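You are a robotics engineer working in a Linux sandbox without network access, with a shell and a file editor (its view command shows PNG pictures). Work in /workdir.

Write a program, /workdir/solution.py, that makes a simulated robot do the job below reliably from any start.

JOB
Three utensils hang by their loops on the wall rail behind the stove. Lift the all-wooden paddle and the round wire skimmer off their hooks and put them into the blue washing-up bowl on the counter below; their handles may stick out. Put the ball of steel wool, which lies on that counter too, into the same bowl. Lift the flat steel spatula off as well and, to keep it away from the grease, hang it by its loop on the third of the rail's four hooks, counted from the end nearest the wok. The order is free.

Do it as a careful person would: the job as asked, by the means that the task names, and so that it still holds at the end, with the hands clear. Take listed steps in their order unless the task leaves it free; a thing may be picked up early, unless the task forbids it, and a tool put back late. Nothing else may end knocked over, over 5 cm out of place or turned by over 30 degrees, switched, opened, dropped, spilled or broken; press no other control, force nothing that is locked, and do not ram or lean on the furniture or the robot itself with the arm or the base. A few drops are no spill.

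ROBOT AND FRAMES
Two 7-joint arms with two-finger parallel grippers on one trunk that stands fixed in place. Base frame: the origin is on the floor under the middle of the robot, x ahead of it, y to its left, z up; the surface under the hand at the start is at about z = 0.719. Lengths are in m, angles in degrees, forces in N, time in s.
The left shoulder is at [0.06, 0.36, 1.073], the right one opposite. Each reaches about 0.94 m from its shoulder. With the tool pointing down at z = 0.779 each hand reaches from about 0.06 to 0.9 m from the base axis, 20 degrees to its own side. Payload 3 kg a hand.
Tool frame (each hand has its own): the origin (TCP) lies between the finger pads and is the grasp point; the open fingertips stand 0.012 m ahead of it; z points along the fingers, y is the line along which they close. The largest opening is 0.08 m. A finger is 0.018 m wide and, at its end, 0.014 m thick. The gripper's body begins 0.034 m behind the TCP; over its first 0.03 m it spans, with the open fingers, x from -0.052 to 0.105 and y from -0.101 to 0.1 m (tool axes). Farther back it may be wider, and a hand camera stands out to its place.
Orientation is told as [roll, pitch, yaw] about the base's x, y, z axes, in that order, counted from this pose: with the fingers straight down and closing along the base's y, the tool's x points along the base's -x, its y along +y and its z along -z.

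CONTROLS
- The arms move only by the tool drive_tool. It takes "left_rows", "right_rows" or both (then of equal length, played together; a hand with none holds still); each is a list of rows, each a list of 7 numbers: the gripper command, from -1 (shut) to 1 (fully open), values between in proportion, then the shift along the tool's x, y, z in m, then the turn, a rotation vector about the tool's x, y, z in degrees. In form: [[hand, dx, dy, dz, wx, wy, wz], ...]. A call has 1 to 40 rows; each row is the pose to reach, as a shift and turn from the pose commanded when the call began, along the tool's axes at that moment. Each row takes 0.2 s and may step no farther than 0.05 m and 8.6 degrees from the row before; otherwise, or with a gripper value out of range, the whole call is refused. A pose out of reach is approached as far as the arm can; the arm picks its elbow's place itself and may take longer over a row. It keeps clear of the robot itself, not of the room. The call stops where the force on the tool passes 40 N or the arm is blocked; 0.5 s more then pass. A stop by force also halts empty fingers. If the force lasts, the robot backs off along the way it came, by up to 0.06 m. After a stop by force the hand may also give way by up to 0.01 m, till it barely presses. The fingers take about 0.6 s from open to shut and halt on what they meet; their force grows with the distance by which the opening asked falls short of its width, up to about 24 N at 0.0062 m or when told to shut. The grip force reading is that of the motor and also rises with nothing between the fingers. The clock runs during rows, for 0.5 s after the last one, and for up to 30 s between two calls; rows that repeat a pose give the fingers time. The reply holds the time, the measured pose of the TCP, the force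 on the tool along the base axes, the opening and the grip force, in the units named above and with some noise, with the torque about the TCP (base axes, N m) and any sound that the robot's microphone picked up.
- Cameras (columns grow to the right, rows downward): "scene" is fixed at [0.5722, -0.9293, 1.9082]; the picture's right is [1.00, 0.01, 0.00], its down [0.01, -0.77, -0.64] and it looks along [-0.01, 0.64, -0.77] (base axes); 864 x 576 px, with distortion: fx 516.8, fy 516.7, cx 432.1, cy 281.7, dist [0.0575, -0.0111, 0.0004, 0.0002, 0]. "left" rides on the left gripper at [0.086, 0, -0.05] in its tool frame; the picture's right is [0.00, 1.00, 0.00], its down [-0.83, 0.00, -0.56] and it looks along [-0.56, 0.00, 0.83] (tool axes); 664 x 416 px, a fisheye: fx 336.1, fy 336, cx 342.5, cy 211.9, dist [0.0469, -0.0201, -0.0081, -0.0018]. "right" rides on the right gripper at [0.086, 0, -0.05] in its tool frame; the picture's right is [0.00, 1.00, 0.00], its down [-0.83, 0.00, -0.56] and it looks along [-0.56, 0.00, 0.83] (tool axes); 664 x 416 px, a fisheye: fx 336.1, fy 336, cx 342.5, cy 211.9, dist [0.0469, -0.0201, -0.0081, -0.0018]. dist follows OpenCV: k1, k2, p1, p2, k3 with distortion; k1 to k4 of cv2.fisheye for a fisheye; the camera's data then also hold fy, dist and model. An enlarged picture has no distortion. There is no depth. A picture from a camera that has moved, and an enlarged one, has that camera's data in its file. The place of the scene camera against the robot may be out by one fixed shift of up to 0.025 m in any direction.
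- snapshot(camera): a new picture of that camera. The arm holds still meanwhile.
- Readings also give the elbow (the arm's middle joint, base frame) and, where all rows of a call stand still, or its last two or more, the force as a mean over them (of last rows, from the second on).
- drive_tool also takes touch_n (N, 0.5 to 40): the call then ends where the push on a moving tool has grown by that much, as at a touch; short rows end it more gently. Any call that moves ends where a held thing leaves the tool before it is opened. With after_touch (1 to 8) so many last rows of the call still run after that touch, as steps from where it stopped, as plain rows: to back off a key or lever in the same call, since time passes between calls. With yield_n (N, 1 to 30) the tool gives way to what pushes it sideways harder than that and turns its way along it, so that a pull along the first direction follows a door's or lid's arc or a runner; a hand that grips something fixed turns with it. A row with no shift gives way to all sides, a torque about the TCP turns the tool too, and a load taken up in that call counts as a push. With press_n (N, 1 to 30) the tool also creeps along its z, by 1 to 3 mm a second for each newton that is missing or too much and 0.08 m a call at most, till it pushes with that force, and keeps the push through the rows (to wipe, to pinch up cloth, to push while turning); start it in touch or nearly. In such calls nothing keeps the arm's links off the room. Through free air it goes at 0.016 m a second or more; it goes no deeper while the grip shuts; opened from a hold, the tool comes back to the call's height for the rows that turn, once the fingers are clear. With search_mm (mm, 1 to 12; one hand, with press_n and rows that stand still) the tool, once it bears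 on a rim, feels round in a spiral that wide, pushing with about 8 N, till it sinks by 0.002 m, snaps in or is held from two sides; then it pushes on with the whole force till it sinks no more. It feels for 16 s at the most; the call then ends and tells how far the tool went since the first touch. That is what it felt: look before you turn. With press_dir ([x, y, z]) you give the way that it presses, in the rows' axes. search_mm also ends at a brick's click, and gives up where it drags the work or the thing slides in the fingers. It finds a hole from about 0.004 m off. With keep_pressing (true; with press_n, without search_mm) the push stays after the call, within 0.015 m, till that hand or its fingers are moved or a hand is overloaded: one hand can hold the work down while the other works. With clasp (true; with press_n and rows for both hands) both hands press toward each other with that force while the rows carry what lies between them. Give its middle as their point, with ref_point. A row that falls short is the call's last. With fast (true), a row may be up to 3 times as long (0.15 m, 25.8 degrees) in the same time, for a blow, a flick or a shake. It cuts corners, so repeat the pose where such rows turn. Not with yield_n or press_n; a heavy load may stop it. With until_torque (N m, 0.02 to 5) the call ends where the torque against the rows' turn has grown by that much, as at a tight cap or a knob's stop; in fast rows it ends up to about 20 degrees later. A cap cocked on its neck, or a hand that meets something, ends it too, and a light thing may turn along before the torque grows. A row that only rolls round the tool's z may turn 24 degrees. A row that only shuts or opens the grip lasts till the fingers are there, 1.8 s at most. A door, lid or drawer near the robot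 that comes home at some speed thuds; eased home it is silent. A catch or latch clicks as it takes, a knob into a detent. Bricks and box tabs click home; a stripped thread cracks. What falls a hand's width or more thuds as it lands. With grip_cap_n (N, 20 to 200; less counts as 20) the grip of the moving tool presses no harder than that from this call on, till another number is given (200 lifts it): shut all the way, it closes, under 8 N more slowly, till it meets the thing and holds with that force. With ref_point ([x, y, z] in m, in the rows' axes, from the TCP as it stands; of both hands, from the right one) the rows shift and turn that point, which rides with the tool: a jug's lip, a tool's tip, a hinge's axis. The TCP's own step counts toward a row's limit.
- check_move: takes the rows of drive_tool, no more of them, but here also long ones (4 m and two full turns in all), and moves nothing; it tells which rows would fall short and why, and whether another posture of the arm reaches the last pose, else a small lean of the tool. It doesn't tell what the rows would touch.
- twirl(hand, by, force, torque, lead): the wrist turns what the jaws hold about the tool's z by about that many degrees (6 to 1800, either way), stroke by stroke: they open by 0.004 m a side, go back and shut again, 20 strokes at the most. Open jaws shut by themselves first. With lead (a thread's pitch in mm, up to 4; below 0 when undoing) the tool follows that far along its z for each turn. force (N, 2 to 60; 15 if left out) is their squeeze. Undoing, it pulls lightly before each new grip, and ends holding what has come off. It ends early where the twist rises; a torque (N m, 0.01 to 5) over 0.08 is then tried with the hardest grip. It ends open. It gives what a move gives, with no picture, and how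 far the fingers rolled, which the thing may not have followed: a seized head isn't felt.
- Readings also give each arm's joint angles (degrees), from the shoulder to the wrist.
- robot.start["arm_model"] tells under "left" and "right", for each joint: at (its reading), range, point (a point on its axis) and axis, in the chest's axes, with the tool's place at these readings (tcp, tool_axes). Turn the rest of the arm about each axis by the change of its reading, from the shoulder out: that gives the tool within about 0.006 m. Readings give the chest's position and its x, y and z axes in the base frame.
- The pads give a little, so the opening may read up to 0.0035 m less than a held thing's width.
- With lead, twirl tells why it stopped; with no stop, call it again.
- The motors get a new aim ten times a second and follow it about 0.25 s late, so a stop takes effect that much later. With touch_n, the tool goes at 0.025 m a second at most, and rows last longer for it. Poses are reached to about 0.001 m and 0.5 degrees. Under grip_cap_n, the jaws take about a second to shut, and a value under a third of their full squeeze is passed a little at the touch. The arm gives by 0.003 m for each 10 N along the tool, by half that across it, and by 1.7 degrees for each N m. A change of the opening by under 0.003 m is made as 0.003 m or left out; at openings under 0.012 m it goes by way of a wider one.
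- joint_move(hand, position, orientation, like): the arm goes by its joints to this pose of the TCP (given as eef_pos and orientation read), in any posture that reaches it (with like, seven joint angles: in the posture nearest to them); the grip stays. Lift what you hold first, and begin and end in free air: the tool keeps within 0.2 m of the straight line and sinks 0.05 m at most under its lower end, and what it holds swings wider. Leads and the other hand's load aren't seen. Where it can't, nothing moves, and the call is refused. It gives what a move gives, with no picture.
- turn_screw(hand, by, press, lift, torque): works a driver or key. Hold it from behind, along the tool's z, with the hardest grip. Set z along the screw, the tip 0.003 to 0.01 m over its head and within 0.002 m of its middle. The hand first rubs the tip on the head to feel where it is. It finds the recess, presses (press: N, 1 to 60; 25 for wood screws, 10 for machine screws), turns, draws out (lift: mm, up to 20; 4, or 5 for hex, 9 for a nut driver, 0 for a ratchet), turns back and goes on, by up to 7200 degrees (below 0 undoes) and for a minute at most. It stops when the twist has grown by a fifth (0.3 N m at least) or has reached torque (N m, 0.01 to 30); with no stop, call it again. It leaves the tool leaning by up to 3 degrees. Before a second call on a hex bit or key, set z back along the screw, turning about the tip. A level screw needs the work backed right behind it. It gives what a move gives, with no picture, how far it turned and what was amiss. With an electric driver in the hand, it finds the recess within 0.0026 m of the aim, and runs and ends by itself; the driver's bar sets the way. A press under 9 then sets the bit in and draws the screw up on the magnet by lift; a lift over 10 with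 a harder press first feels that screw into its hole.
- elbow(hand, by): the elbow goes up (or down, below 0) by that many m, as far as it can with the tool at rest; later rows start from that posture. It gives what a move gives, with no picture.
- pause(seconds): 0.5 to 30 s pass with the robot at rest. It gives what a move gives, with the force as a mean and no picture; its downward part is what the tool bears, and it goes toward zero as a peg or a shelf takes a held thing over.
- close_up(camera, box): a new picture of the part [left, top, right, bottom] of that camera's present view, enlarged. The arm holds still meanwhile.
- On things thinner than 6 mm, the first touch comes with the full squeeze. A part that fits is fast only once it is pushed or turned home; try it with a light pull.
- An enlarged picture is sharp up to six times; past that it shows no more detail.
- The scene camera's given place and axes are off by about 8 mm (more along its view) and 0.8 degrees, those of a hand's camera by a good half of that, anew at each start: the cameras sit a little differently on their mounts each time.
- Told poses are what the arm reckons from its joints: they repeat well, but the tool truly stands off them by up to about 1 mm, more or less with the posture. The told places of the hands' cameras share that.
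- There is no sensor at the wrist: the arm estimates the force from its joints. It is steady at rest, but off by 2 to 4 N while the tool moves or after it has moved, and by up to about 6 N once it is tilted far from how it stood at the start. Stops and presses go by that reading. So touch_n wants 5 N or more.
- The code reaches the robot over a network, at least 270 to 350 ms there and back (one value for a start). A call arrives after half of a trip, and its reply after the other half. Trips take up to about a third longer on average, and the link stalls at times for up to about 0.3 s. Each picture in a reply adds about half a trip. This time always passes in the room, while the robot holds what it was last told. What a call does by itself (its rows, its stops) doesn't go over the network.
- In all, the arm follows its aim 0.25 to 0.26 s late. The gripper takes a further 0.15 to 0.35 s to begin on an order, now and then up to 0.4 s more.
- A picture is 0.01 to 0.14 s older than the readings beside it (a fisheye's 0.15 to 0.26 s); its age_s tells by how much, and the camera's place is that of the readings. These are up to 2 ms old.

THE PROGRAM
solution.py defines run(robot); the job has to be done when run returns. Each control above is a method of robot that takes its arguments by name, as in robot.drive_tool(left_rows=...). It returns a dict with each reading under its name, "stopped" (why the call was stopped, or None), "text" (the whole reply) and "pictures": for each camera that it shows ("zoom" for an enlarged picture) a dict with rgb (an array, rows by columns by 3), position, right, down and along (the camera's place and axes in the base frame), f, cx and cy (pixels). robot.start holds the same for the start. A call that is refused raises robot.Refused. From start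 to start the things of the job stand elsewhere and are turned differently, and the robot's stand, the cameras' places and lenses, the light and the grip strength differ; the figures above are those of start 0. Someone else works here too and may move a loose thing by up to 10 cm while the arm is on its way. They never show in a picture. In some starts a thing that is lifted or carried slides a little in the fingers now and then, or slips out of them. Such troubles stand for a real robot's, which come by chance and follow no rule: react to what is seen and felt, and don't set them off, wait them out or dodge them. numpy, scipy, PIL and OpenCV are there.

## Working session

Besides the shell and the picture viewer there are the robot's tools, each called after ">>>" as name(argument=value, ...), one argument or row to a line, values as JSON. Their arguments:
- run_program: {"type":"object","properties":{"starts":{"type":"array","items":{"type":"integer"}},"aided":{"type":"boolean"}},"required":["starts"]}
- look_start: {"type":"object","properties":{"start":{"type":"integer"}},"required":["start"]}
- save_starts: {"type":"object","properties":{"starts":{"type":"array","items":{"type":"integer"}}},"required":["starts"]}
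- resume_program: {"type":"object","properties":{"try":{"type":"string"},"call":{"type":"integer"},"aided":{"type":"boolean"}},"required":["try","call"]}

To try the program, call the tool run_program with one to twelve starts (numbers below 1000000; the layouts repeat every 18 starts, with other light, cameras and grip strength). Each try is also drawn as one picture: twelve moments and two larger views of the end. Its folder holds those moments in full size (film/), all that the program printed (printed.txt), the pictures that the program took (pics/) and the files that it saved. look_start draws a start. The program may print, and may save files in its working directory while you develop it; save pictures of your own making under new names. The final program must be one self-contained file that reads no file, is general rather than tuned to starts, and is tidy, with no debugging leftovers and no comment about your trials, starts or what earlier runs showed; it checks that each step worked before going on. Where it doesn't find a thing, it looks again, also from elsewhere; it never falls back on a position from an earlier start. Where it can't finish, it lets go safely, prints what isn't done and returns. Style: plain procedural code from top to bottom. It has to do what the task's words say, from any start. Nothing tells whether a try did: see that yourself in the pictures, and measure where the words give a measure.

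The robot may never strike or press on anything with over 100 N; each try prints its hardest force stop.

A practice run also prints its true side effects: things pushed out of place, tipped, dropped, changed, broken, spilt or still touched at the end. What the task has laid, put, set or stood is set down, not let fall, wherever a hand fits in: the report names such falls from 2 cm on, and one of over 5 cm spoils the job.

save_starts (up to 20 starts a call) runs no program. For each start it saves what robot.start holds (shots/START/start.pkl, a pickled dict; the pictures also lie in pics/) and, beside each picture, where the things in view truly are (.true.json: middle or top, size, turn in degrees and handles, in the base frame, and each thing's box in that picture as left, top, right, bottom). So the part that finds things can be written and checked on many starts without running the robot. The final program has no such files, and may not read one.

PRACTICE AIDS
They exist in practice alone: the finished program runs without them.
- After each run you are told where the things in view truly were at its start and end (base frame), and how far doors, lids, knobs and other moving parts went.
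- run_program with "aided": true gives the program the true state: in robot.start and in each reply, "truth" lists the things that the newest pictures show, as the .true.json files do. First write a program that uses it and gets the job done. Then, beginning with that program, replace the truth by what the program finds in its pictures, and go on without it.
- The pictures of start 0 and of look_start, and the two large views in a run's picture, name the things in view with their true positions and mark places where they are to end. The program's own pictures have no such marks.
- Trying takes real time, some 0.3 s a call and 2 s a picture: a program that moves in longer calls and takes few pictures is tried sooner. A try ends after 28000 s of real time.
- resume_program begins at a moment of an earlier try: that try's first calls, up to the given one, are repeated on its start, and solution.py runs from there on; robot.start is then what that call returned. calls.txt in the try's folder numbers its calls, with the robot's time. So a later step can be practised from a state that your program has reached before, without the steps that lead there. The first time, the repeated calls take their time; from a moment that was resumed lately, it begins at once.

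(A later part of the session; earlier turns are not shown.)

>>> run_program(
  starts=[0,1,2,3,4,5,6,7,8,9,10,11],
  aided=true,
)

```text
start 0: the program ran to its end; ended at 356 s after 190 calls; force stops 0; side effects: none; picture: runs/017_start0/film.png
truly, at the start (base frame, m): wooden rice paddle middle [0.858, -0.42, 1.222], turned -90.0 degrees; washing up bowl middle [0.637, -0.428, 0.794], turned -91.0 degrees; noodle skimmer middle [0.859, -0.29, 1.21], turned -90.0 degrees; steel scourer middle [0.342, -0.567, 0.737], turned -148.0 degrees; wok spatula middle [0.858, -0.16, 1.217], turned -90.0 degrees; utensil peg three top [0.858, -0.42, 1.383], turned -90.0 degrees
truly, at the end (base frame, m): wooden rice paddle middle [0.676, -0.468, 0.816], turned -87.0 degrees; washing up bowl middle [0.637, -0.428, 0.794], turned -91.0 degrees; noodle skimmer middle [0.688, -0.389, 0.819], turned -93.0 degrees; steel scourer middle [0.673, -0.428, 0.741], turned -138.0 degrees; wok spatula middle [0.855, -0.42, 1.217], turned -90.0 degrees; utensil peg three top [0.858, -0.42, 1.383], turned -90.0 degrees; sticky rice pot middle [0.58, -0.055, 0.943], turned 0.0 degrees
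truly, parts that move: extractor fan switch turns from -10 (shut) to 10 (open) degrees: -10 at the start, -10 to -10 on the way, -10 at the end; right ring knob turns from 0 (shut) to 160 (open) degrees: -0 at the start, -0 to -0 on the way, -0 at the end
fault 0 /workdir/runs/017_start0
FAULT locate_bowl
The paddle: injected.
The steel wool is in the bowl.
The paddle is in the bowl.
The skimmer is in the bowl.
The spatula is on the third hook.

start 1: the program ran to its end; ended at 612 s after 325 calls; force stops 0; side effects: none; picture: runs/017_start1/film.png
truly, at the start (base frame, m): wooden rice paddle middle [0.958, -0.42, 1.222], turned -90.0 degrees; washing up bowl middle [0.695, -0.44, 0.794], turned -116.0 degrees; noodle skimmer middle [0.959, -0.29, 1.21], turned -90.0 degrees; steel scourer middle [0.413, -0.401, 0.737], turned -12.0 degrees; wok spatula middle [0.958, -0.16, 1.217], turned -90.0 degrees; utensil peg three top [0.958, -0.42, 1.383], turned -90.0 degrees
truly, at the end (base frame, m): wooden rice paddle middle [0.708, -0.491, 0.814], turned -113.0 degrees; washing up bowl middle [0.695, -0.44, 0.794], turned -116.0 degrees; noodle skimmer middle [0.742, -0.421, 0.813], turned -118.0 degrees; steel scourer middle [0.727, -0.456, 0.741], turned -40.0 degrees; wok spatula middle [0.65, -0.406, 0.81], turned -69.0 degrees; utensil peg three top [0.958, -0.42, 1.383], turned -90.0 degrees
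truly, parts that move: extractor fan switch turns from -10 (shut) to 10 (open) degrees: -10 at the start, -10 to -10 on the way, -10 at the end; right ring knob turns from 0 (shut) to 160 (open) degrees: -0 at the start, -0 to -0 on the way, -0 at the end; stove cupboard right door turns from 0 (shut) to 105 (open) degrees: 0 at the start, 0 to 0 on the way, 0 at the end
fault 1 /workdir/runs/017_start1
FAULT hang
The spatula: its loop does not go onto the hook.
The spatula: it is not on its hook.
The spatula: it is not on its hook.
The spatula: it is not on its hook.
The spatula: it is not on its hook.
The spatula: it is not on its hook.
The spatula: it is not on its hook.
The spatula: it is not on its hook.
The steel wool is in the bowl.
The paddle is in the bowl.
The skimmer is in the bowl.
NOT DONE: the spatula is not on the third hook.

start 2: the program ran to its end; ended at 354 s after 179 calls; force stops 0; side effects: none; picture: runs/017_start2/film.png
truly, at the start (base frame, m): wooden rice paddle middle [0.908, -0.37, 1.222], turned -90.0 degrees; washing up bowl middle [0.657, -0.432, 0.794], turned -10.0 degrees; noodle skimmer middle [0.909, -0.24, 1.21], turned -90.0 degrees; steel scourer middle [0.374, -0.002, 0.737], turned 42.0 degrees; wok spatula middle [0.908, -0.11, 1.217], turned -90.0 degrees; utensil peg three top [0.908, -0.37, 1.383], turned -90.0 degrees
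truly, at the end (base frame, m): wooden rice paddle middle [0.668, -0.474, 0.8], turned -98.0 degrees; washing up bowl middle [0.657, -0.432, 0.794], turned -10.0 degrees; noodle skimmer middle [0.691, -0.397, 0.806], turned -103.0 degrees; steel scourer middle [0.685, -0.441, 0.741], turned 42.0 degrees; wok spatula middle [0.908, -0.371, 1.217], turned -90.0 degrees; utensil peg three top [0.908, -0.37, 1.383], turned -90.0 degrees
truly, parts that move: extractor fan switch turns from -10 (shut) to 10 (open) degrees: -10 at the start, -10 to -10 on the way, -10 at the end; right ring knob turns from 0 (shut) to 160 (open) degrees: -0 at the start, -0 to -0 on the way, -0 at the end; left ring knob turns from 0 (shut) to 160 (open) degrees: -0 at the start, -0 to -0 on the way, -0 at the end; stove cupboard right door turns from 0 (shut) to 105 (open) degrees: 0 at the start, 0 to 0 on the way, 0 at the end; stove cupboard left door turns from 0 (shut) to 105 (open) degrees: 0 at the start, 0 to 0 on the way, 0 at the end
fault 2 /workdir/runs/017_start2
FAULT unhook
The paddle: injected.
The steel wool is in the bowl.
The paddle is in the bowl.
The skimmer is in the bowl.
The spatula is on the third hook.

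start 3: the program ran to its end; ended at 351 s after 173 calls; force stops 0; side effects: none; picture: runs/017_start3/film.png
truly, at the start (base frame, m): wooden rice paddle middle [0.958, -0.42, 1.222], turned -90.0 degrees; washing up bowl middle [0.67, -0.361, 0.794], turned 0.0 degrees; noodle skimmer middle [0.959, -0.29, 1.21], turned -90.0 degrees; steel scourer middle [0.437, -0.111, 0.737], turned 17.0 degrees; wok spatula middle [0.958, -0.16, 1.217], turned -90.0 degrees; utensil peg three top [0.958, -0.42, 1.383], turned -90.0 degrees
truly, at the end (base frame, m): wooden rice paddle middle [0.689, -0.4, 0.8], turned -87.0 degrees; washing up bowl middle [0.67, -0.361, 0.794], turned 0.0 degrees; noodle skimmer middle [0.7, -0.32, 0.807], turned -93.0 degrees; steel scourer middle [0.664, -0.357, 0.741], turned 9.0 degrees; wok spatula middle [0.958, -0.42, 1.217], turned -90.0 degrees; utensil peg three top [0.958, -0.42, 1.383], turned -90.0 degrees
truly, parts that move: extractor fan switch turns from -10 (shut) to 10 (open) degrees: -10 at the start, -10 to -10 on the way, -10 at the end; right ring knob turns from 0 (shut) to 160 (open) degrees: -0 at the start, -0 to -0 on the way, -0 at the end; left ring knob turns from 0 (shut) to 160 (open) degrees: -0 at the start, -0 to -0 on the way, -0 at the end; stove cupboard right door turns from 0 (shut) to 105 (open) degrees: 0 at the start, 0 to 0 on the way, 0 at the end
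fault 3 /workdir/runs/017_start3
The steel wool: it has been moved.
FAULT locate_bowl
The steel wool: injected.
The steel wool is in the bowl.
The paddle is in the bowl.
The skimmer is in the bowl.
The spatula is on the third hook.

start 4: the program ran to its end; ended at 332 s after 169 calls; force stops 0; side effects: none; picture: runs/017_start4/film.png
truly, at the start (base frame, m): wooden rice paddle middle [0.908, -0.37, 1.222], turned -90.0 degrees; washing up bowl middle [0.637, -0.417, 0.794], turned 99.0 degrees; noodle skimmer middle [0.909, -0.24, 1.21], turned -90.0 degrees; steel scourer middle [0.375, -0.449, 0.737], turned -26.0 degrees; wok spatula middle [0.908, -0.11, 1.217], turned -90.0 degrees; utensil peg three top [0.908, -0.37, 1.383], turned -90.0 degrees
truly, at the end (base frame, m): wooden rice paddle middle [0.668, -0.455, 0.811], turned -78.0 degrees; washing up bowl middle [0.637, -0.417, 0.794], turned 99.0 degrees; noodle skimmer middle [0.664, -0.375, 0.813], turned -83.0 degrees; steel scourer middle [0.673, -0.411, 0.741], turned -15.0 degrees; wok spatula middle [0.908, -0.37, 1.217], turned -90.0 degrees; utensil peg three top [0.908, -0.37, 1.383], turned -90.0 degrees
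truly, parts that move: extractor fan switch turns from -10 (shut) to 10 (open) degrees: -10 at the start, -10 to -10 on the way, -10 at the end; right ring knob turns from 0 (shut) to 160 (open) degrees: -0 at the start, -0 to -0 on the way, -0 at the end
fault 4 /workdir/runs/017_start4
FAULT note_grip
The paddle: injected.
The steel wool is in the bowl.
The paddle is in the bowl.
The skimmer is in the bowl.
The spatula is on the third hook.

start 5: the program ran to its end; ended at 328 s after 178 calls; force stops 0; side effects: none; picture: runs/017_start5/film.png
truly, at the start (base frame, m): wooden rice paddle middle [0.908, -0.37, 1.222], turned -90.0 degrees; washing up bowl middle [0.627, -0.314, 0.794], turned 179.0 degrees; noodle skimmer middle [0.909, -0.24, 1.21], turned -90.0 degrees; steel scourer middle [0.39, -0.15, 0.737], turned -1.0 degrees; wok spatula middle [0.908, -0.11, 1.217], turned -90.0 degrees; utensil peg three top [0.908, -0.37, 1.383], turned -90.0 degrees
truly, at the end (base frame, m): wooden rice paddle middle [0.644, -0.352, 0.8], turned -88.0 degrees; washing up bowl middle [0.627, -0.314, 0.794], turned 179.0 degrees; noodle skimmer middle [0.655, -0.273, 0.806], turned -94.0 degrees; steel scourer middle [0.66, -0.312, 0.741], turned -11.0 degrees; wok spatula middle [0.909, -0.37, 1.217], turned -90.0 degrees; utensil peg three top [0.908, -0.37, 1.383], turned -90.0 degrees
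truly, parts that move: extractor fan switch turns from -10 (shut) to 10 (open) degrees: -10 at the start, -10 to -10 on the way, -10 at the end; right ring knob turns from 0 (shut) to 160 (open) degrees: -0 at the start, -0 to -0 on the way, -0 at the end; stove cupboard right door turns from 0 (shut) to 105 (open) degrees: 0 at the start, 0 to 0 on the way, 0 at the end
fault 5 /workdir/runs/017_start5
FAULT withdraw
The steel wool: it is not in the hand.
The steel wool is in the bowl.
The paddle is in the bowl.
The skimmer is in the bowl.
The spatula is on the third hook.

start 6: the program ran to its end; ended at 334 s after 178 calls; force stops 0; side effects: none; picture: runs/017_start6/film.png
truly, at the start (base frame, m): wooden rice paddle middle [0.858, -0.37, 1.222], turned -90.0 degrees; washing up bowl middle [0.585, -0.335, 0.794], turned -2.0 degrees; noodle skimmer middle [0.859, -0.24, 1.21], turned -90.0 degrees; steel scourer middle [0.334, -0.227, 0.737], turned 99.0 degrees; wok spatula middle [0.858, -0.11, 1.217], turned -90.0 degrees; utensil peg three top [0.858, -0.37, 1.383], turned -90.0 degrees
truly, at the end (base frame, m): wooden rice paddle middle [0.602, -0.377, 0.801], turned -89.0 degrees; washing up bowl middle [0.585, -0.335, 0.794], turned -2.0 degrees; noodle skimmer middle [0.615, -0.296, 0.806], turned -95.0 degrees; steel scourer middle [0.615, -0.338, 0.741], turned 100.0 degrees; wok spatula middle [0.86, -0.369, 1.217], turned -89.0 degrees; utensil peg three top [0.858, -0.37, 1.383], turned -90.0 degrees
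truly, parts that move: extractor fan switch turns from -10 (shut) to 10 (open) degrees: -10 at the start, -10 to -10 on the way, -10 at the end; right ring knob turns from 0 (shut) to 160 (open) degrees: -0 at the start, -0 to -0 on the way, -0 at the end; stove cupboard right door turns from 0 (shut) to 105 (open) degrees: 0 at the start, 0 to 0 on the way, 0 at the end
fault 6 /workdir/runs/017_start6
FAULT fit_rail
Looking round: injected.
The steel wool is in the bowl.
The paddle is in the bowl.
The skimmer is in the bowl.
The spatula is on the third hook.

start 7: the program ran to its end; ended at 293 s after 154 calls; force stops 0; side effects: none; picture: runs/017_start7/film.png
truly, at the start (base frame, m): wooden rice paddle middle [0.858, -0.42, 1.222], turned -90.0 degrees; washing up bowl middle [0.57, -0.499, 0.794], turned 0.0 degrees; noodle skimmer middle [0.859, -0.29, 1.21], turned -90.0 degrees; steel scourer middle [0.312, -0.279, 0.737], turned 179.0 degrees; wok spatula middle [0.858, -0.16, 1.217], turned -90.0 degrees; utensil peg three top [0.858, -0.42, 1.383], turned -90.0 degrees
truly, at the end (base frame, m): wooden rice paddle middle [0.587, -0.54, 0.8], turned -87.0 degrees; washing up bowl middle [0.57, -0.499, 0.794], turned 0.0 degrees; noodle skimmer middle [0.598, -0.461, 0.806], turned -93.0 degrees; steel scourer middle [0.607, -0.499, 0.741], turned 169.0 degrees; wok spatula middle [0.858, -0.422, 1.217], turned -90.0 degrees; utensil peg three top [0.858, -0.42, 1.383], turned -90.0 degrees; sticky rice pot middle [0.58, -0.055, 0.943], turned 0.0 degrees
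truly, parts that move: extractor fan switch turns from -10 (shut) to 10 (open) degrees: -10 at the start, -10 to -10 on the way, -10 at the end; right ring knob turns from 0 (shut) to 160 (open) degrees: -0 at the start, -0 to -0 on the way, -0 at the end; stove cupboard right door turns from 0 (shut) to 105 (open) degrees: 0 at the start, 0 to 0 on the way, 0 at the end
fault 7 /workdir/runs/017_start7
FAULT fit_rail
The steel wool is in the bowl.
The paddle is in the bowl.
The skimmer is in the bowl.
The spatula is on the third hook.

start 8: the program ran to its end; ended at 293 s after 154 calls; force stops 0; side effects: none; picture: runs/017_start8/film.png
truly, at the start (base frame, m): wooden rice paddle middle [0.858, -0.37, 1.222], turned -90.0 degrees; washing up bowl middle [0.633, -0.416, 0.794], turned -98.0 degrees; noodle skimmer middle [0.859, -0.24, 1.21], turned -90.0 degrees; steel scourer middle [0.367, -0.24, 0.737], turned 22.0 degrees; wok spatula middle [0.858, -0.11, 1.217], turned -90.0 degrees; utensil peg three top [0.858, -0.37, 1.383], turned -90.0 degrees
truly, at the end (base frame, m): wooden rice paddle middle [0.664, -0.463, 0.815], turned -95.0 degrees; washing up bowl middle [0.633, -0.416, 0.794], turned -98.0 degrees; noodle skimmer middle [0.685, -0.383, 0.818], turned -101.0 degrees; steel scourer middle [0.67, -0.423, 0.741], turned -22.0 degrees; wok spatula middle [0.849, -0.37, 1.217], turned -90.0 degrees; utensil peg three top [0.858, -0.37, 1.383], turned -90.0 degrees
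truly, parts that move: extractor fan switch turns from -10 (shut) to 10 (open) degrees: -10 at the start, -10 to -10 on the way, -10 at the end; right ring knob turns from 0 (shut) to 160 (open) degrees: -0 at the start, -0 to -0 on the way, -0 at the end
fault 8 /workdir/runs/017_start8
FAULT fit_rail
The steel wool is in the bowl.
The paddle is in the bowl.
The skimmer is in the bowl.
The spatula is on the third hook.

start 9: the program ran to its end; ended at 382 s after 211 calls; force stops 0; side effects: none; picture: runs/017_start9/film.png
truly, at the start (base frame, m): wooden rice paddle middle [0.858, -0.42, 1.222], turned -90.0 degrees; washing up bowl middle [0.627, -0.44, 0.794], turned 4.0 degrees; noodle skimmer middle [0.859, -0.29, 1.21], turned -90.0 degrees; steel scourer middle [0.319, -0.142, 0.737], turned -99.0 degrees; wok spatula middle [0.858, -0.16, 1.217], turned -90.0 degrees; utensil peg three top [0.858, -0.42, 1.383], turned -90.0 degrees
truly, at the end (base frame, m): wooden rice paddle middle [0.638, -0.43, 0.794], turned -98.0 degrees; washing up bowl middle [0.627, -0.44, 0.794], turned 4.0 degrees; noodle skimmer middle [0.646, -0.398, 0.813], turned -91.0 degrees; steel scourer middle [0.662, -0.44, 0.741], turned -100.0 degrees; wok spatula middle [0.86, -0.42, 1.217], turned -90.0 degrees; utensil peg three top [0.858, -0.42, 1.383], turned -90.0 degrees; sticky rice pot middle [0.58, -0.055, 0.943], turned 0.0 degrees
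truly, parts that move: extractor fan switch turns from -10 (shut) to 10 (open) degrees: -10 at the start, -10 to -10 on the way, -10 at the end; right ring knob turns from 0 (shut) to 160 (open) degrees: -0 at the start, -0 to -0 on the way, -0 at the end; stove cupboard right door turns from 0 (shut) to 105 (open) degrees: 0 at the start, 0 to 0 on the way, 0 at the end
fault 9 /workdir/runs/017_start9
FAULT lay_utensil
The paddle: it slipped out of the hand.
The steel wool: it is not to be seen.
The steel wool: it is not to be seen.
The steel wool: it is not to be seen.
The steel wool: it is not to be seen.
NOT DONE: the steel wool is not in the bowl.
The paddle is in the bowl.
The skimmer is in the bowl.
The spatula is on the third hook.

start 10: the program ran to its end; ended at 486 s after 272 calls; force stops 0; side effects: none; picture: runs/017_start10/film.png
truly, at the start (base frame, m): wooden rice paddle middle [0.858, -0.42, 1.222], turned -90.0 degrees; washing up bowl middle [0.584, -0.403, 0.794], turned 81.0 degrees; noodle skimmer middle [0.859, -0.29, 1.21], turned -90.0 degrees; steel scourer middle [0.318, -0.26, 0.737], turned -28.0 degrees; wok spatula middle [0.858, -0.16, 1.217], turned -90.0 degrees; utensil peg three top [0.858, -0.42, 1.383], turned -90.0 degrees
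truly, at the end (base frame, m): wooden rice paddle middle [0.602, -0.449, 0.811], turned -97.0 degrees; washing up bowl middle [0.584, -0.403, 0.794], turned 81.0 degrees; noodle skimmer middle [0.624, -0.371, 0.813], turned -104.0 degrees; steel scourer middle [0.618, -0.41, 0.741], turned -39.0 degrees; wok spatula middle [0.763, -0.21, 0.818], turned 126.0 degrees; utensil peg three top [0.858, -0.42, 1.383], turned -90.0 degrees; sticky rice pot middle [0.58, -0.055, 0.943], turned 0.0 degrees
truly, parts that move: extractor fan switch turns from -10 (shut) to 10 (open) degrees: -10 at the start, -10 to -10 on the way, -10 at the end; right ring knob turns from 0 (shut) to 160 (open) degrees: -0 at the start, -0 to -0 on the way, -0 at the end; stove cupboard right door turns from 0 (shut) to 105 (open) degrees: 0 at the start, 0 to 0 on the way, 0 at the end
fault 10 /workdir/runs/017_start10
FAULT hang
The spatula: it slipped out of the hand.
The spatula: it is not on its hook.
The spatula: it is not on its hook.
The spatula: it is not on its hook.
The spatula: it is not on its hook.
The spatula: it is not on its hook.
The spatula: it is not on its hook.
The spatula: it is not on its hook.
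The steel wool: it is not to be seen.
The steel wool: it is not to be seen.
The steel wool: it is not to be seen.
The steel wool is in the bowl.
The paddle is in the bowl.
The skimmer is in the bowl.
NOT DONE: the spatula is not on the third hook.

start 11: the program ran to its end; ended at 381 s after 223 calls; force stops 0; side effects: noodle skimmer was dropped, not set down; picture: runs/017_start11/film.png
truly, at the start (base frame, m): wooden rice paddle middle [0.908, -0.37, 1.222], turned -90.0 degrees; washing up bowl middle [0.657, -0.408, 0.794], turned 11.0 degrees; noodle skimmer middle [0.909, -0.24, 1.21], turned -90.0 degrees; steel scourer middle [0.374, -0.279, 0.737], turned 55.0 degrees; wok spatula middle [0.908, -0.11, 1.217], turned -90.0 degrees; utensil peg three top [0.908, -0.37, 1.383], turned -90.0 degrees
truly, at the end (base frame, m): wooden rice paddle middle [0.684, -0.442, 0.801], turned -77.0 degrees; washing up bowl middle [0.657, -0.408, 0.794], turned 11.0 degrees; noodle skimmer middle [0.692, -0.231, 0.729], turned -89.0 degrees; steel scourer middle [0.689, -0.401, 0.741], turned 66.0 degrees; wok spatula middle [0.909, -0.37, 1.217], turned -90.0 degrees; utensil peg three top [0.908, -0.37, 1.383], turned -90.0 degrees
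truly, parts that move: extractor fan switch turns from -10 (shut) to 10 (open) degrees: -10 at the start, -10 to -10 on the way, -10 at the end; right ring knob turns from 0 (shut) to 160 (open) degrees: -0 at the start, -0 to -0 on the way, -0 at the end; stove cupboard right door turns from 0 (shut) to 105 (open) degrees: 0 at the start, 0 to 0 on the way, 0 at the end
fault 11 /workdir/runs/017_start11
FAULT locate_bowl
The skimmer: it slipped out of the hand.
The skimmer: it is not on its hook.
The skimmer: it is not on its hook.
The skimmer: it is not on its hook.
The skimmer: it is not on its hook.
The skimmer: it is not on its hook.
The skimmer: it is not on its hook.
The skimmer: it is not on its hook.
The steel wool is in the bowl.
The paddle is in the bowl.
NOT DONE: the skimmer is not in the bowl.
The spatula is on the third hook.
```

```bash
cd /workdir; wc -l dev/main.py; sed -n 1,330p dev/main.py
```

```text
895 dev/main.py
"""Put the paddle, the skimmer and the steel wool into the bowl and hang the spatula on the third hook.

The right arm does the handling. The left arm holds its camera beside the rail and watches the loops.
Lengths are in metres and angles in degrees, in the base frame unless said otherwise. A utensil's pose
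is the middle of its loop and a frame: x through the loop, z up the handle (the base axes as it hangs).
"""
import contextlib
import itertools

import cv2
import numpy as np
from scipy.optimize import least_squares
from scipy.spatial.transform import Rotation

AHEAD, LEFT, UP = UPRIGHT = np.eye(3)

PLACES = {"steel wool": "in the bowl", "paddle": "in the bowl", "skimmer": "in the bowl",
          "spatula": "on the third hook"}
TRIES = 4

# Sizes of the things.
COUNTER_Z = 0.719
WOOL_RADIUS = 0.037
RIM_Z, RIM_HALF, RIM_CORNER = COUNTER_Z + 0.15, np.array([0.18, 0.16]), 0.08
FLOOR_Z, FLOOR_HALF = COUNTER_Z + 0.007, np.array([0.1375, 0.1175])
STOVE_TOP, KNOB_TOP, KNOB_REACH, KNOB_INSET = COUNTER_Z + 0.09, COUNTER_Z + 0.072, 0.027, 0.095
HANDLE_RADIUS, HANDLE_LENGTH, LOOP_OVER_HANDLE = 0.0093, 0.116, 0.016
LOOP_TO_TIP = {"paddle": 0.322, "skimmer": 0.346, "spatula": 0.332}
HOOK_COUNT, TARGET_HOOK = 4, 3

# A hook, from the middle of a loop that hangs on it: its root, its tip, and the way (x, z, lean of
# the utensil) on which the loop passes along it without rubbing.
HOOK_ROOT, HOOK_TIP = np.array([0.028, 0, 0.005]), np.array([-0.032, 0, 0.016])
HOOK_PATH = np.array([(0, 0.0047, 0), (-0.015, 0.0053, 15), (-0.0243, 0.0062, 26), (-0.032, 0.0158, 36),
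                      (-0.042, 0.029, 36)])
HOOK_NUDGES = 0.002 * np.array([0 * UP, 0 * UP, UP, -UP, LEFT, -LEFT])

# The robot. The open hand is a set of boxes (lowest and highest corner) in the tool frame.
RIGHT_SHOULDER = np.array([0.06, -0.36, 1.073])
FINGERS_DOWN = np.diag([-1.0, 1.0, -1.0])
CAMERA_ON_TOOL, WRIST_BEHIND_TOOL = np.array([0.086, 0, -0.05]), 0.21
HAND_BOXES = [((-0.009, 0.04, -0.034), (0.009, 0.056, 0.012)), ((-0.009, -0.056, -0.034), (0.009, -0.04, 0.012)),
              ((-0.01, 0.05, -0.034), (0.01, 0.075, -0.014)), ((-0.01, -0.075, -0.034), (0.01, -0.05, -0.014)),
              ((-0.025, -0.102, -0.1), (0.025, 0.102, -0.034)), ((-0.055, -0.015, -0.086), (-0.024, 0.015, -0.04)),
              ((0.024, -0.025, -0.09), (0.112, 0.025, -0.045)), ((-0.045, -0.045, -0.2), (0.045, 0.045, -0.1))]
FREE_AIR = np.array([0.48, -0.38, 1.22])
ELBOW_UP = [0, -25, 0, 120, 0, 85, 0]           # the posture for the counter and for the farthest reach
ELBOW_OUT = [-100, 55, 130, 120, -40, 100, 35]  # the posture that keeps the wrist off its limit at the wall

readings = {}   # the robot's newest readings
jaws = {}       # each hand's gripper command
mounts = {}     # how each hand camera sits off its told place: shift and turn (radians) in its own axes
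known = {}      # what has been found in this run


class Trouble(Exception):
    """A step did not work out."""


def require(condition, complaint):
    if not condition:
        raise Trouble(complaint)


# ---------------------------------------------------------------- geometry

def length(v):
    return np.linalg.norm(v, axis=-1)


def unit(v):
    return v / length(v)[..., None]


def turn(axis, degrees):
    return Rotation.from_rotvec(axis * degrees, degrees=True).as_matrix()


def turn_between(axes, other):
    return Rotation.from_matrix(axes.T @ other).as_rotvec(degrees=True)


def tool_axes(pitch, yaw=0, roll=0):
    return turn(UP, yaw) @ turn(LEFT, pitch) @ turn(AHEAD, roll) @ FINGERS_DOWN


def grid(origin, across, along, us, vs):
    return origin + us[None, :, None] * across + vs[:, None, None] * along


def level_grid(centre, z, half, cell):
    steps = np.arange(-half, half + cell / 2, cell)
    return grid(np.array([centre[0], centre[1], z]), LEFT, AHEAD, steps, steps)


def meeting_point(eyes, rays):
    """The point nearest to the rays, and by how much they miss it."""
    across = [np.eye(3) - np.outer(ray, ray) for ray in rays]
    point = np.linalg.lstsq(sum(across), sum(m @ eye for m, eye in zip(across, eyes)), rcond=None)[0]
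    return point, max(length(m @ (point - eye)) for m, eye in zip(across, eyes))


def beyond_box(points, low, high):
    out = np.maximum(low - points, points - high)
    return length(np.maximum(out, 0)) + np.minimum(out.max(-1), 0)


def beyond_rim(points, centre, yaw):
    """Level distance from the outline of the bowl's rim; below zero inside it."""
    half = RIM_HALF - RIM_CORNER
    return beyond_box(((points - centre) @ turn(UP, yaw))[..., :2], -half, half) - RIM_CORNER


# ---------------------------------------------------------------- moving

def tool_pose(hand="right"):
    roll, pitch, yaw = readings[hand + "_orientation"]
    return np.array(readings[hand + "_eef_pos"]), tool_axes(pitch, yaw, roll)


def rows_to(poses, hand="right"):
    position, axes = tool_pose(hand)
    return [[jaws[hand], *((p - position) @ axes).tolist(), *turn_between(axes, a).tolist()] for p, a in poses]


def move(robot, position, axes, hand="right", step=0.045, within=0.005, **options):
    """Drive the tool along a straight line. True if it arrived without being stopped."""
    for _ in range(2):
        start, start_axes = tool_pose(hand)
        spin = turn_between(start_axes, axes)
        count = min(40, 1 + int(max(length(position - start) / step, length(spin) / (8 if step > 0.01 else 3))))
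        shares = np.arange(1, count + 1) / count
        poses = [(start + (position - start) * s, start_axes @ turn(spin, s)) for s in shares]
        readings.update(robot.drive_tool(**{hand + "_rows": rows_to(poses, hand)}, **options))
        if readings["stopped"]:
            return False
        reached, reached_axes = tool_pose(hand)
        miss = max(length(position - reached), 0.001 * length(turn_between(reached_axes, axes)))
        if miss < within:
            break
    return miss < 0.005


def in_reach(robot, poses):
    return "short" not in robot.check_move(right_rows=rows_to(poses))["text"]


def set_jaws(robot, opening):
    """Open the right hand that wide, or shut it with 0. Gives the gap that is left."""
    jaws["right"] = opening / 0.04 - 1
    known.pop("grip", None)
    readings.update(robot.drive_tool(right_rows=rows_to([tool_pose()] * 2)))
    return readings["right_finger_gap"]


def holding():
    return jaws["right"] == -1 and readings["right_finger_gap"] > 0.008


def withdraw(robot, posture=None):
    """Take the right hand into free air, from over the counter straight up first, and there into a posture."""
    position, axes = tool_pose()
    if position[2] < 1.0:
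        move(robot, np.array([position[0], position[1], 1.0]), axes)
        require(tool_pose()[0][2] > RIM_Z + 0.04, "the hand does not come up from the counter")
    require(move(robot, FREE_AIR, tool_axes(0)) or not readings["stopped"], "the arm is not free")
    if posture:
        with contextlib.suppress(robot.Refused):
            readings.update(robot.joint_move(hand="right", position=FREE_AIR.tolist(), orientation=[0, 0, 0],
                                             like=posture))


# ---------------------------------------------------------------- pictures

def look(robot, camera="right"):
    return dict(robot.snapshot(camera=camera)["pictures"][camera], camera=camera)


def watch(robot, point, radius):
    """An enlarged picture of the left camera round a point."""
    view = known["side view"]
    half = min(150, radius * view["f"] / length(point - view["position"]))
    size = np.array(view["rgb"].shape[1::-1])
    corner = np.clip(project(view, point) - half, 0, size - 2 * half)
    box = [int(v) for v in (*corner, *(corner + 2 * half))]
    return dict(robot.close_up(camera="left", box=box)["pictures"]["zoom"], camera="left")


def camera_pose(pic, mount=None):
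    mount = mounts[pic["camera"]] if mount is None else mount
    axes = np.array([pic["right"], pic["down"], pic["along"]])
    return pic["position"] + mount[:3] @ axes, Rotation.from_rotvec(mount[3:]).as_matrix() @ axes


def project(pic, points):
    eye, axes = camera_pose(pic)
    x, y, z = np.moveaxis((points - eye) @ axes.T, -1, 0)
    if pic.get("model") == "fisheye":
        r = np.hypot(x, y) + 1e-12
        angle = np.minimum(np.arctan2(r, z), 1.3)
        scale = angle * np.polyval([*pic["dist"][::-1], 1], angle ** 2) / r
    else:
        scale = 1 / np.maximum(z, 1e-6)
    return np.stack([pic["cx"] + pic["f"] * x * scale, pic["cy"] + pic.get("fy", pic["f"]) * y * scale], -1)


def sample(pic, image, points):
    """What an image made from the picture shows at a grid of points in the room; nan out of view."""
    pixels = project(pic, points).clip(-9, 9999).astype(np.float32)
    return cv2.remap(image, pixels, None, cv2.INTER_LINEAR, borderValue=(np.nan,) * 3)


def colours(pic, blur):
    return cv2.GaussianBlur(pic["rgb"].astype(np.float32), (0, 0), blur)


def tint(pic, more, less):
    """By how much one colour ("r", "g" or "b") outweighs another, whatever the brightness."""
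    rgb = colours(pic, 0.8)
    return (rgb[..., "rgb".index(more)] - rgb[..., "rgb".index(less)]) / (rgb.sum(2) + 20)


def wood(pic):
    """From 0 to 1: how much redder than the wall each pixel is."""
    if "wood" not in pic:
        red = tint(pic, "r", "g")
        pic["wood"] = np.clip((red - np.median(red) - 0.015) / 0.07, 0, 1)
    return pic["wood"]


# ---------------------------------------------------------------- seeing the utensils

def sight_handles(pic):
    """Rays to the tops of the three largest upright wooden bars, from left to right."""
    eye = camera_pose(pic)[0]
    plane = grid(eye + 0.5 * AHEAD, LEFT, -UP, np.arange(-0.6, 0.6, 0.002), np.arange(-0.4, 0.3, 0.002))
    mask = (sample(pic, wood(pic), plane) > 0.5).astype(np.uint8)
    mask = cv2.morphologyEx(mask, cv2.MORPH_OPEN, np.ones((35, 3), np.uint8))
    count, labels, stats, _ = cv2.connectedComponentsWithStats(mask)
    tops = []
    for k in sorted(range(1, count), key=lambda k: -stats[k, cv2.CC_STAT_AREA]):
        row = stats[k, cv2.CC_STAT_TOP]
        columns = np.nonzero(labels[row + 10] == k)[0]
        if row > 0 and 3 <= len(columns) <= 25:
            tops.append(plane[row, columns].mean(0))
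    return [unit(top - eye) for top in sorted(tops[:3], key=lambda top: -top[1])]


def wood_edges(pic, points, outward, reach):
    """Move each point along its outward line to where the wood ends, and tell for which that worked."""
    steps = np.linspace(-reach, reach, 49)
    inside = sample(pic, wood(pic), points[:, None] + steps[None, :, None] * outward[:, None])
    gain = np.cumsum(np.nan_to_num(inside) - 0.5, axis=1)
    rough = steps[(gain - np.minimum.accumulate(gain, axis=1)).argmax(1)]
    pixel = 0.001 / length(project(pic, points + 0.001 * outward) - project(pic, points)).clip(0.001)
    steps = np.linspace(-3.5, 3.5, 29)
    lines = points[:, None] + (rough[:, None] + steps * pixel[:, None])[..., None] * outward[:, None]
    inside = sample(pic, wood(pic), lines)
    good = (inside[:, 0] - inside[:, -1] > 0.4) & (np.abs(rough) < 0.97 * reach)
    change = length(np.diff(np.nan_to_num(sample(pic, colours(pic, 0.5), lines)), axis=1))
    change = np.maximum(change - 0.5 * change.max(1, keepdims=True), 0) + 1e-9
    offset = rough + pixel * (change @ (steps[1:] + steps[:-1]) / 2) / change.sum(1)
    return points + offset[:, None] * outward, good


def handle_outline(pic, loop, axis, reach):
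    """Find a handle's sides and upper end near where they are expected.

    For each point found: its depth under the loop, its offset from the handle's axis, and the
    normal of the plane through the camera in which it was seen.
    """
    eye = camera_pose(pic)[0]
    sight = loop - LOOP_OVER_HANDLE * axis - eye
    side = unit(np.cross(axis, sight))
    crest = -np.cross(side, axis) * np.sign(sight @ axis)
    arc = np.radians(np.linspace(-45, 45, 8))[:, None]
    sides = np.repeat([side, -side], 20, axis=0)
    depth = LOOP_OVER_HANDLE + np.r_[np.tile(np.linspace(0.01, HANDLE_LENGTH - 0.01, 20), 2), np.zeros(8)]
    offset = HANDLE_RADIUS * np.r_[sides, np.cos(arc) * crest + np.sin(arc) * side]
    tangent = np.r_[np.tile(axis, (40, 1)), np.cos(arc) * side - np.sin(arc) * crest]
    outward = np.r_[sides, np.tile(unit(np.cross(sight, side)), (8, 1))]
    found, good = wood_edges(pic, loop - depth[:, None] * axis + offset, outward, reach)
    return depth[good], offset[good], unit(np.cross(tangent, found - eye))[good]


def soften(errors):
    """Keep outliers from ruling a fit."""
    return errors / (1 + errors ** 2 / 4) ** 0.35


def fit_rail(pics, loops):
    """Fit the hanging handles and the mounts of both hand cameras to all the pictures at once."""
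    count = len(loops)
    cameras = list(mounts)

    def unpack(x):
        errors, loops, leans, shifts = np.split(x, [12, 12 + 3 * count, 12 + 5 * count])
        return errors.reshape(2, 6), loops.reshape(-1, 3), leans.reshape(-1, 2), shifts.reshape(-1, 3)

    def misfit(x, outlines):
        errors, loops, leans, shifts = unpack(x)
        axes = np.c_[leans, np.ones(count)]
        terms = [(errors / np.repeat([0.004, 0.006], 3)).ravel(), leans.ravel() / 0.01, shifts.ravel() / 0.0003]
        for pic, shift, (which, depth, offset, normal) in zip(pics, shifts, outlines):
            eye, view = camera_pose(pic, errors[cameras.index(pic["camera"])])
            points = loops[which] - depth[:, None] * axes[which] + offset - eye - shift
            noise = 0.0002 + 0.6 * length(loops.mean(0) - pic["position"]) / pic["f"]
            terms.append(0.5 * soften((points * (normal @ view)).sum(1) / noise))
        return np.concatenate(terms)

    x = np.r_[np.ravel(list(mounts.values())), np.ravel(loops), np.zeros(2 * count + 3 * len(pics))]
    for reach in (0.02, 0.008, 0.003):
        outlines = []
        for pic in pics:
            parts = [handle_outline(pic, loop, unit(np.r_[lean, 1]), reach) for loop, lean in zip(*unpack(x)[1:3])]
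            depth, offset, normal = (np.concatenate(column) for column in zip(*parts))
            which = np.repeat(np.arange(count), [len(part[0]) for part in parts])
            outlines.append((which, depth, offset, normal @ camera_pose(pic)[1].T))
        fit = least_squares(misfit, x, x_scale=0.001, max_nfev=15, args=(outlines,))
        x = fit.x
        mounts.update(zip(cameras, unpack(x)[0]))
    points_seen = np.bincount(np.concatenate([outline[0] for outline in outlines]), minlength=count)
    require(points_seen.min() > 80 and np.std(fit.fun) < 0.8, "the pictures of the rail do not agree")
    return unpack(x)[1]


def fit_handle(pic, loop, frame, axes, slack):
    """The pose of one utensil, or None if it is not there.

    slack tells how far it may have shifted along, and turned (radians) about, the given axes.
```

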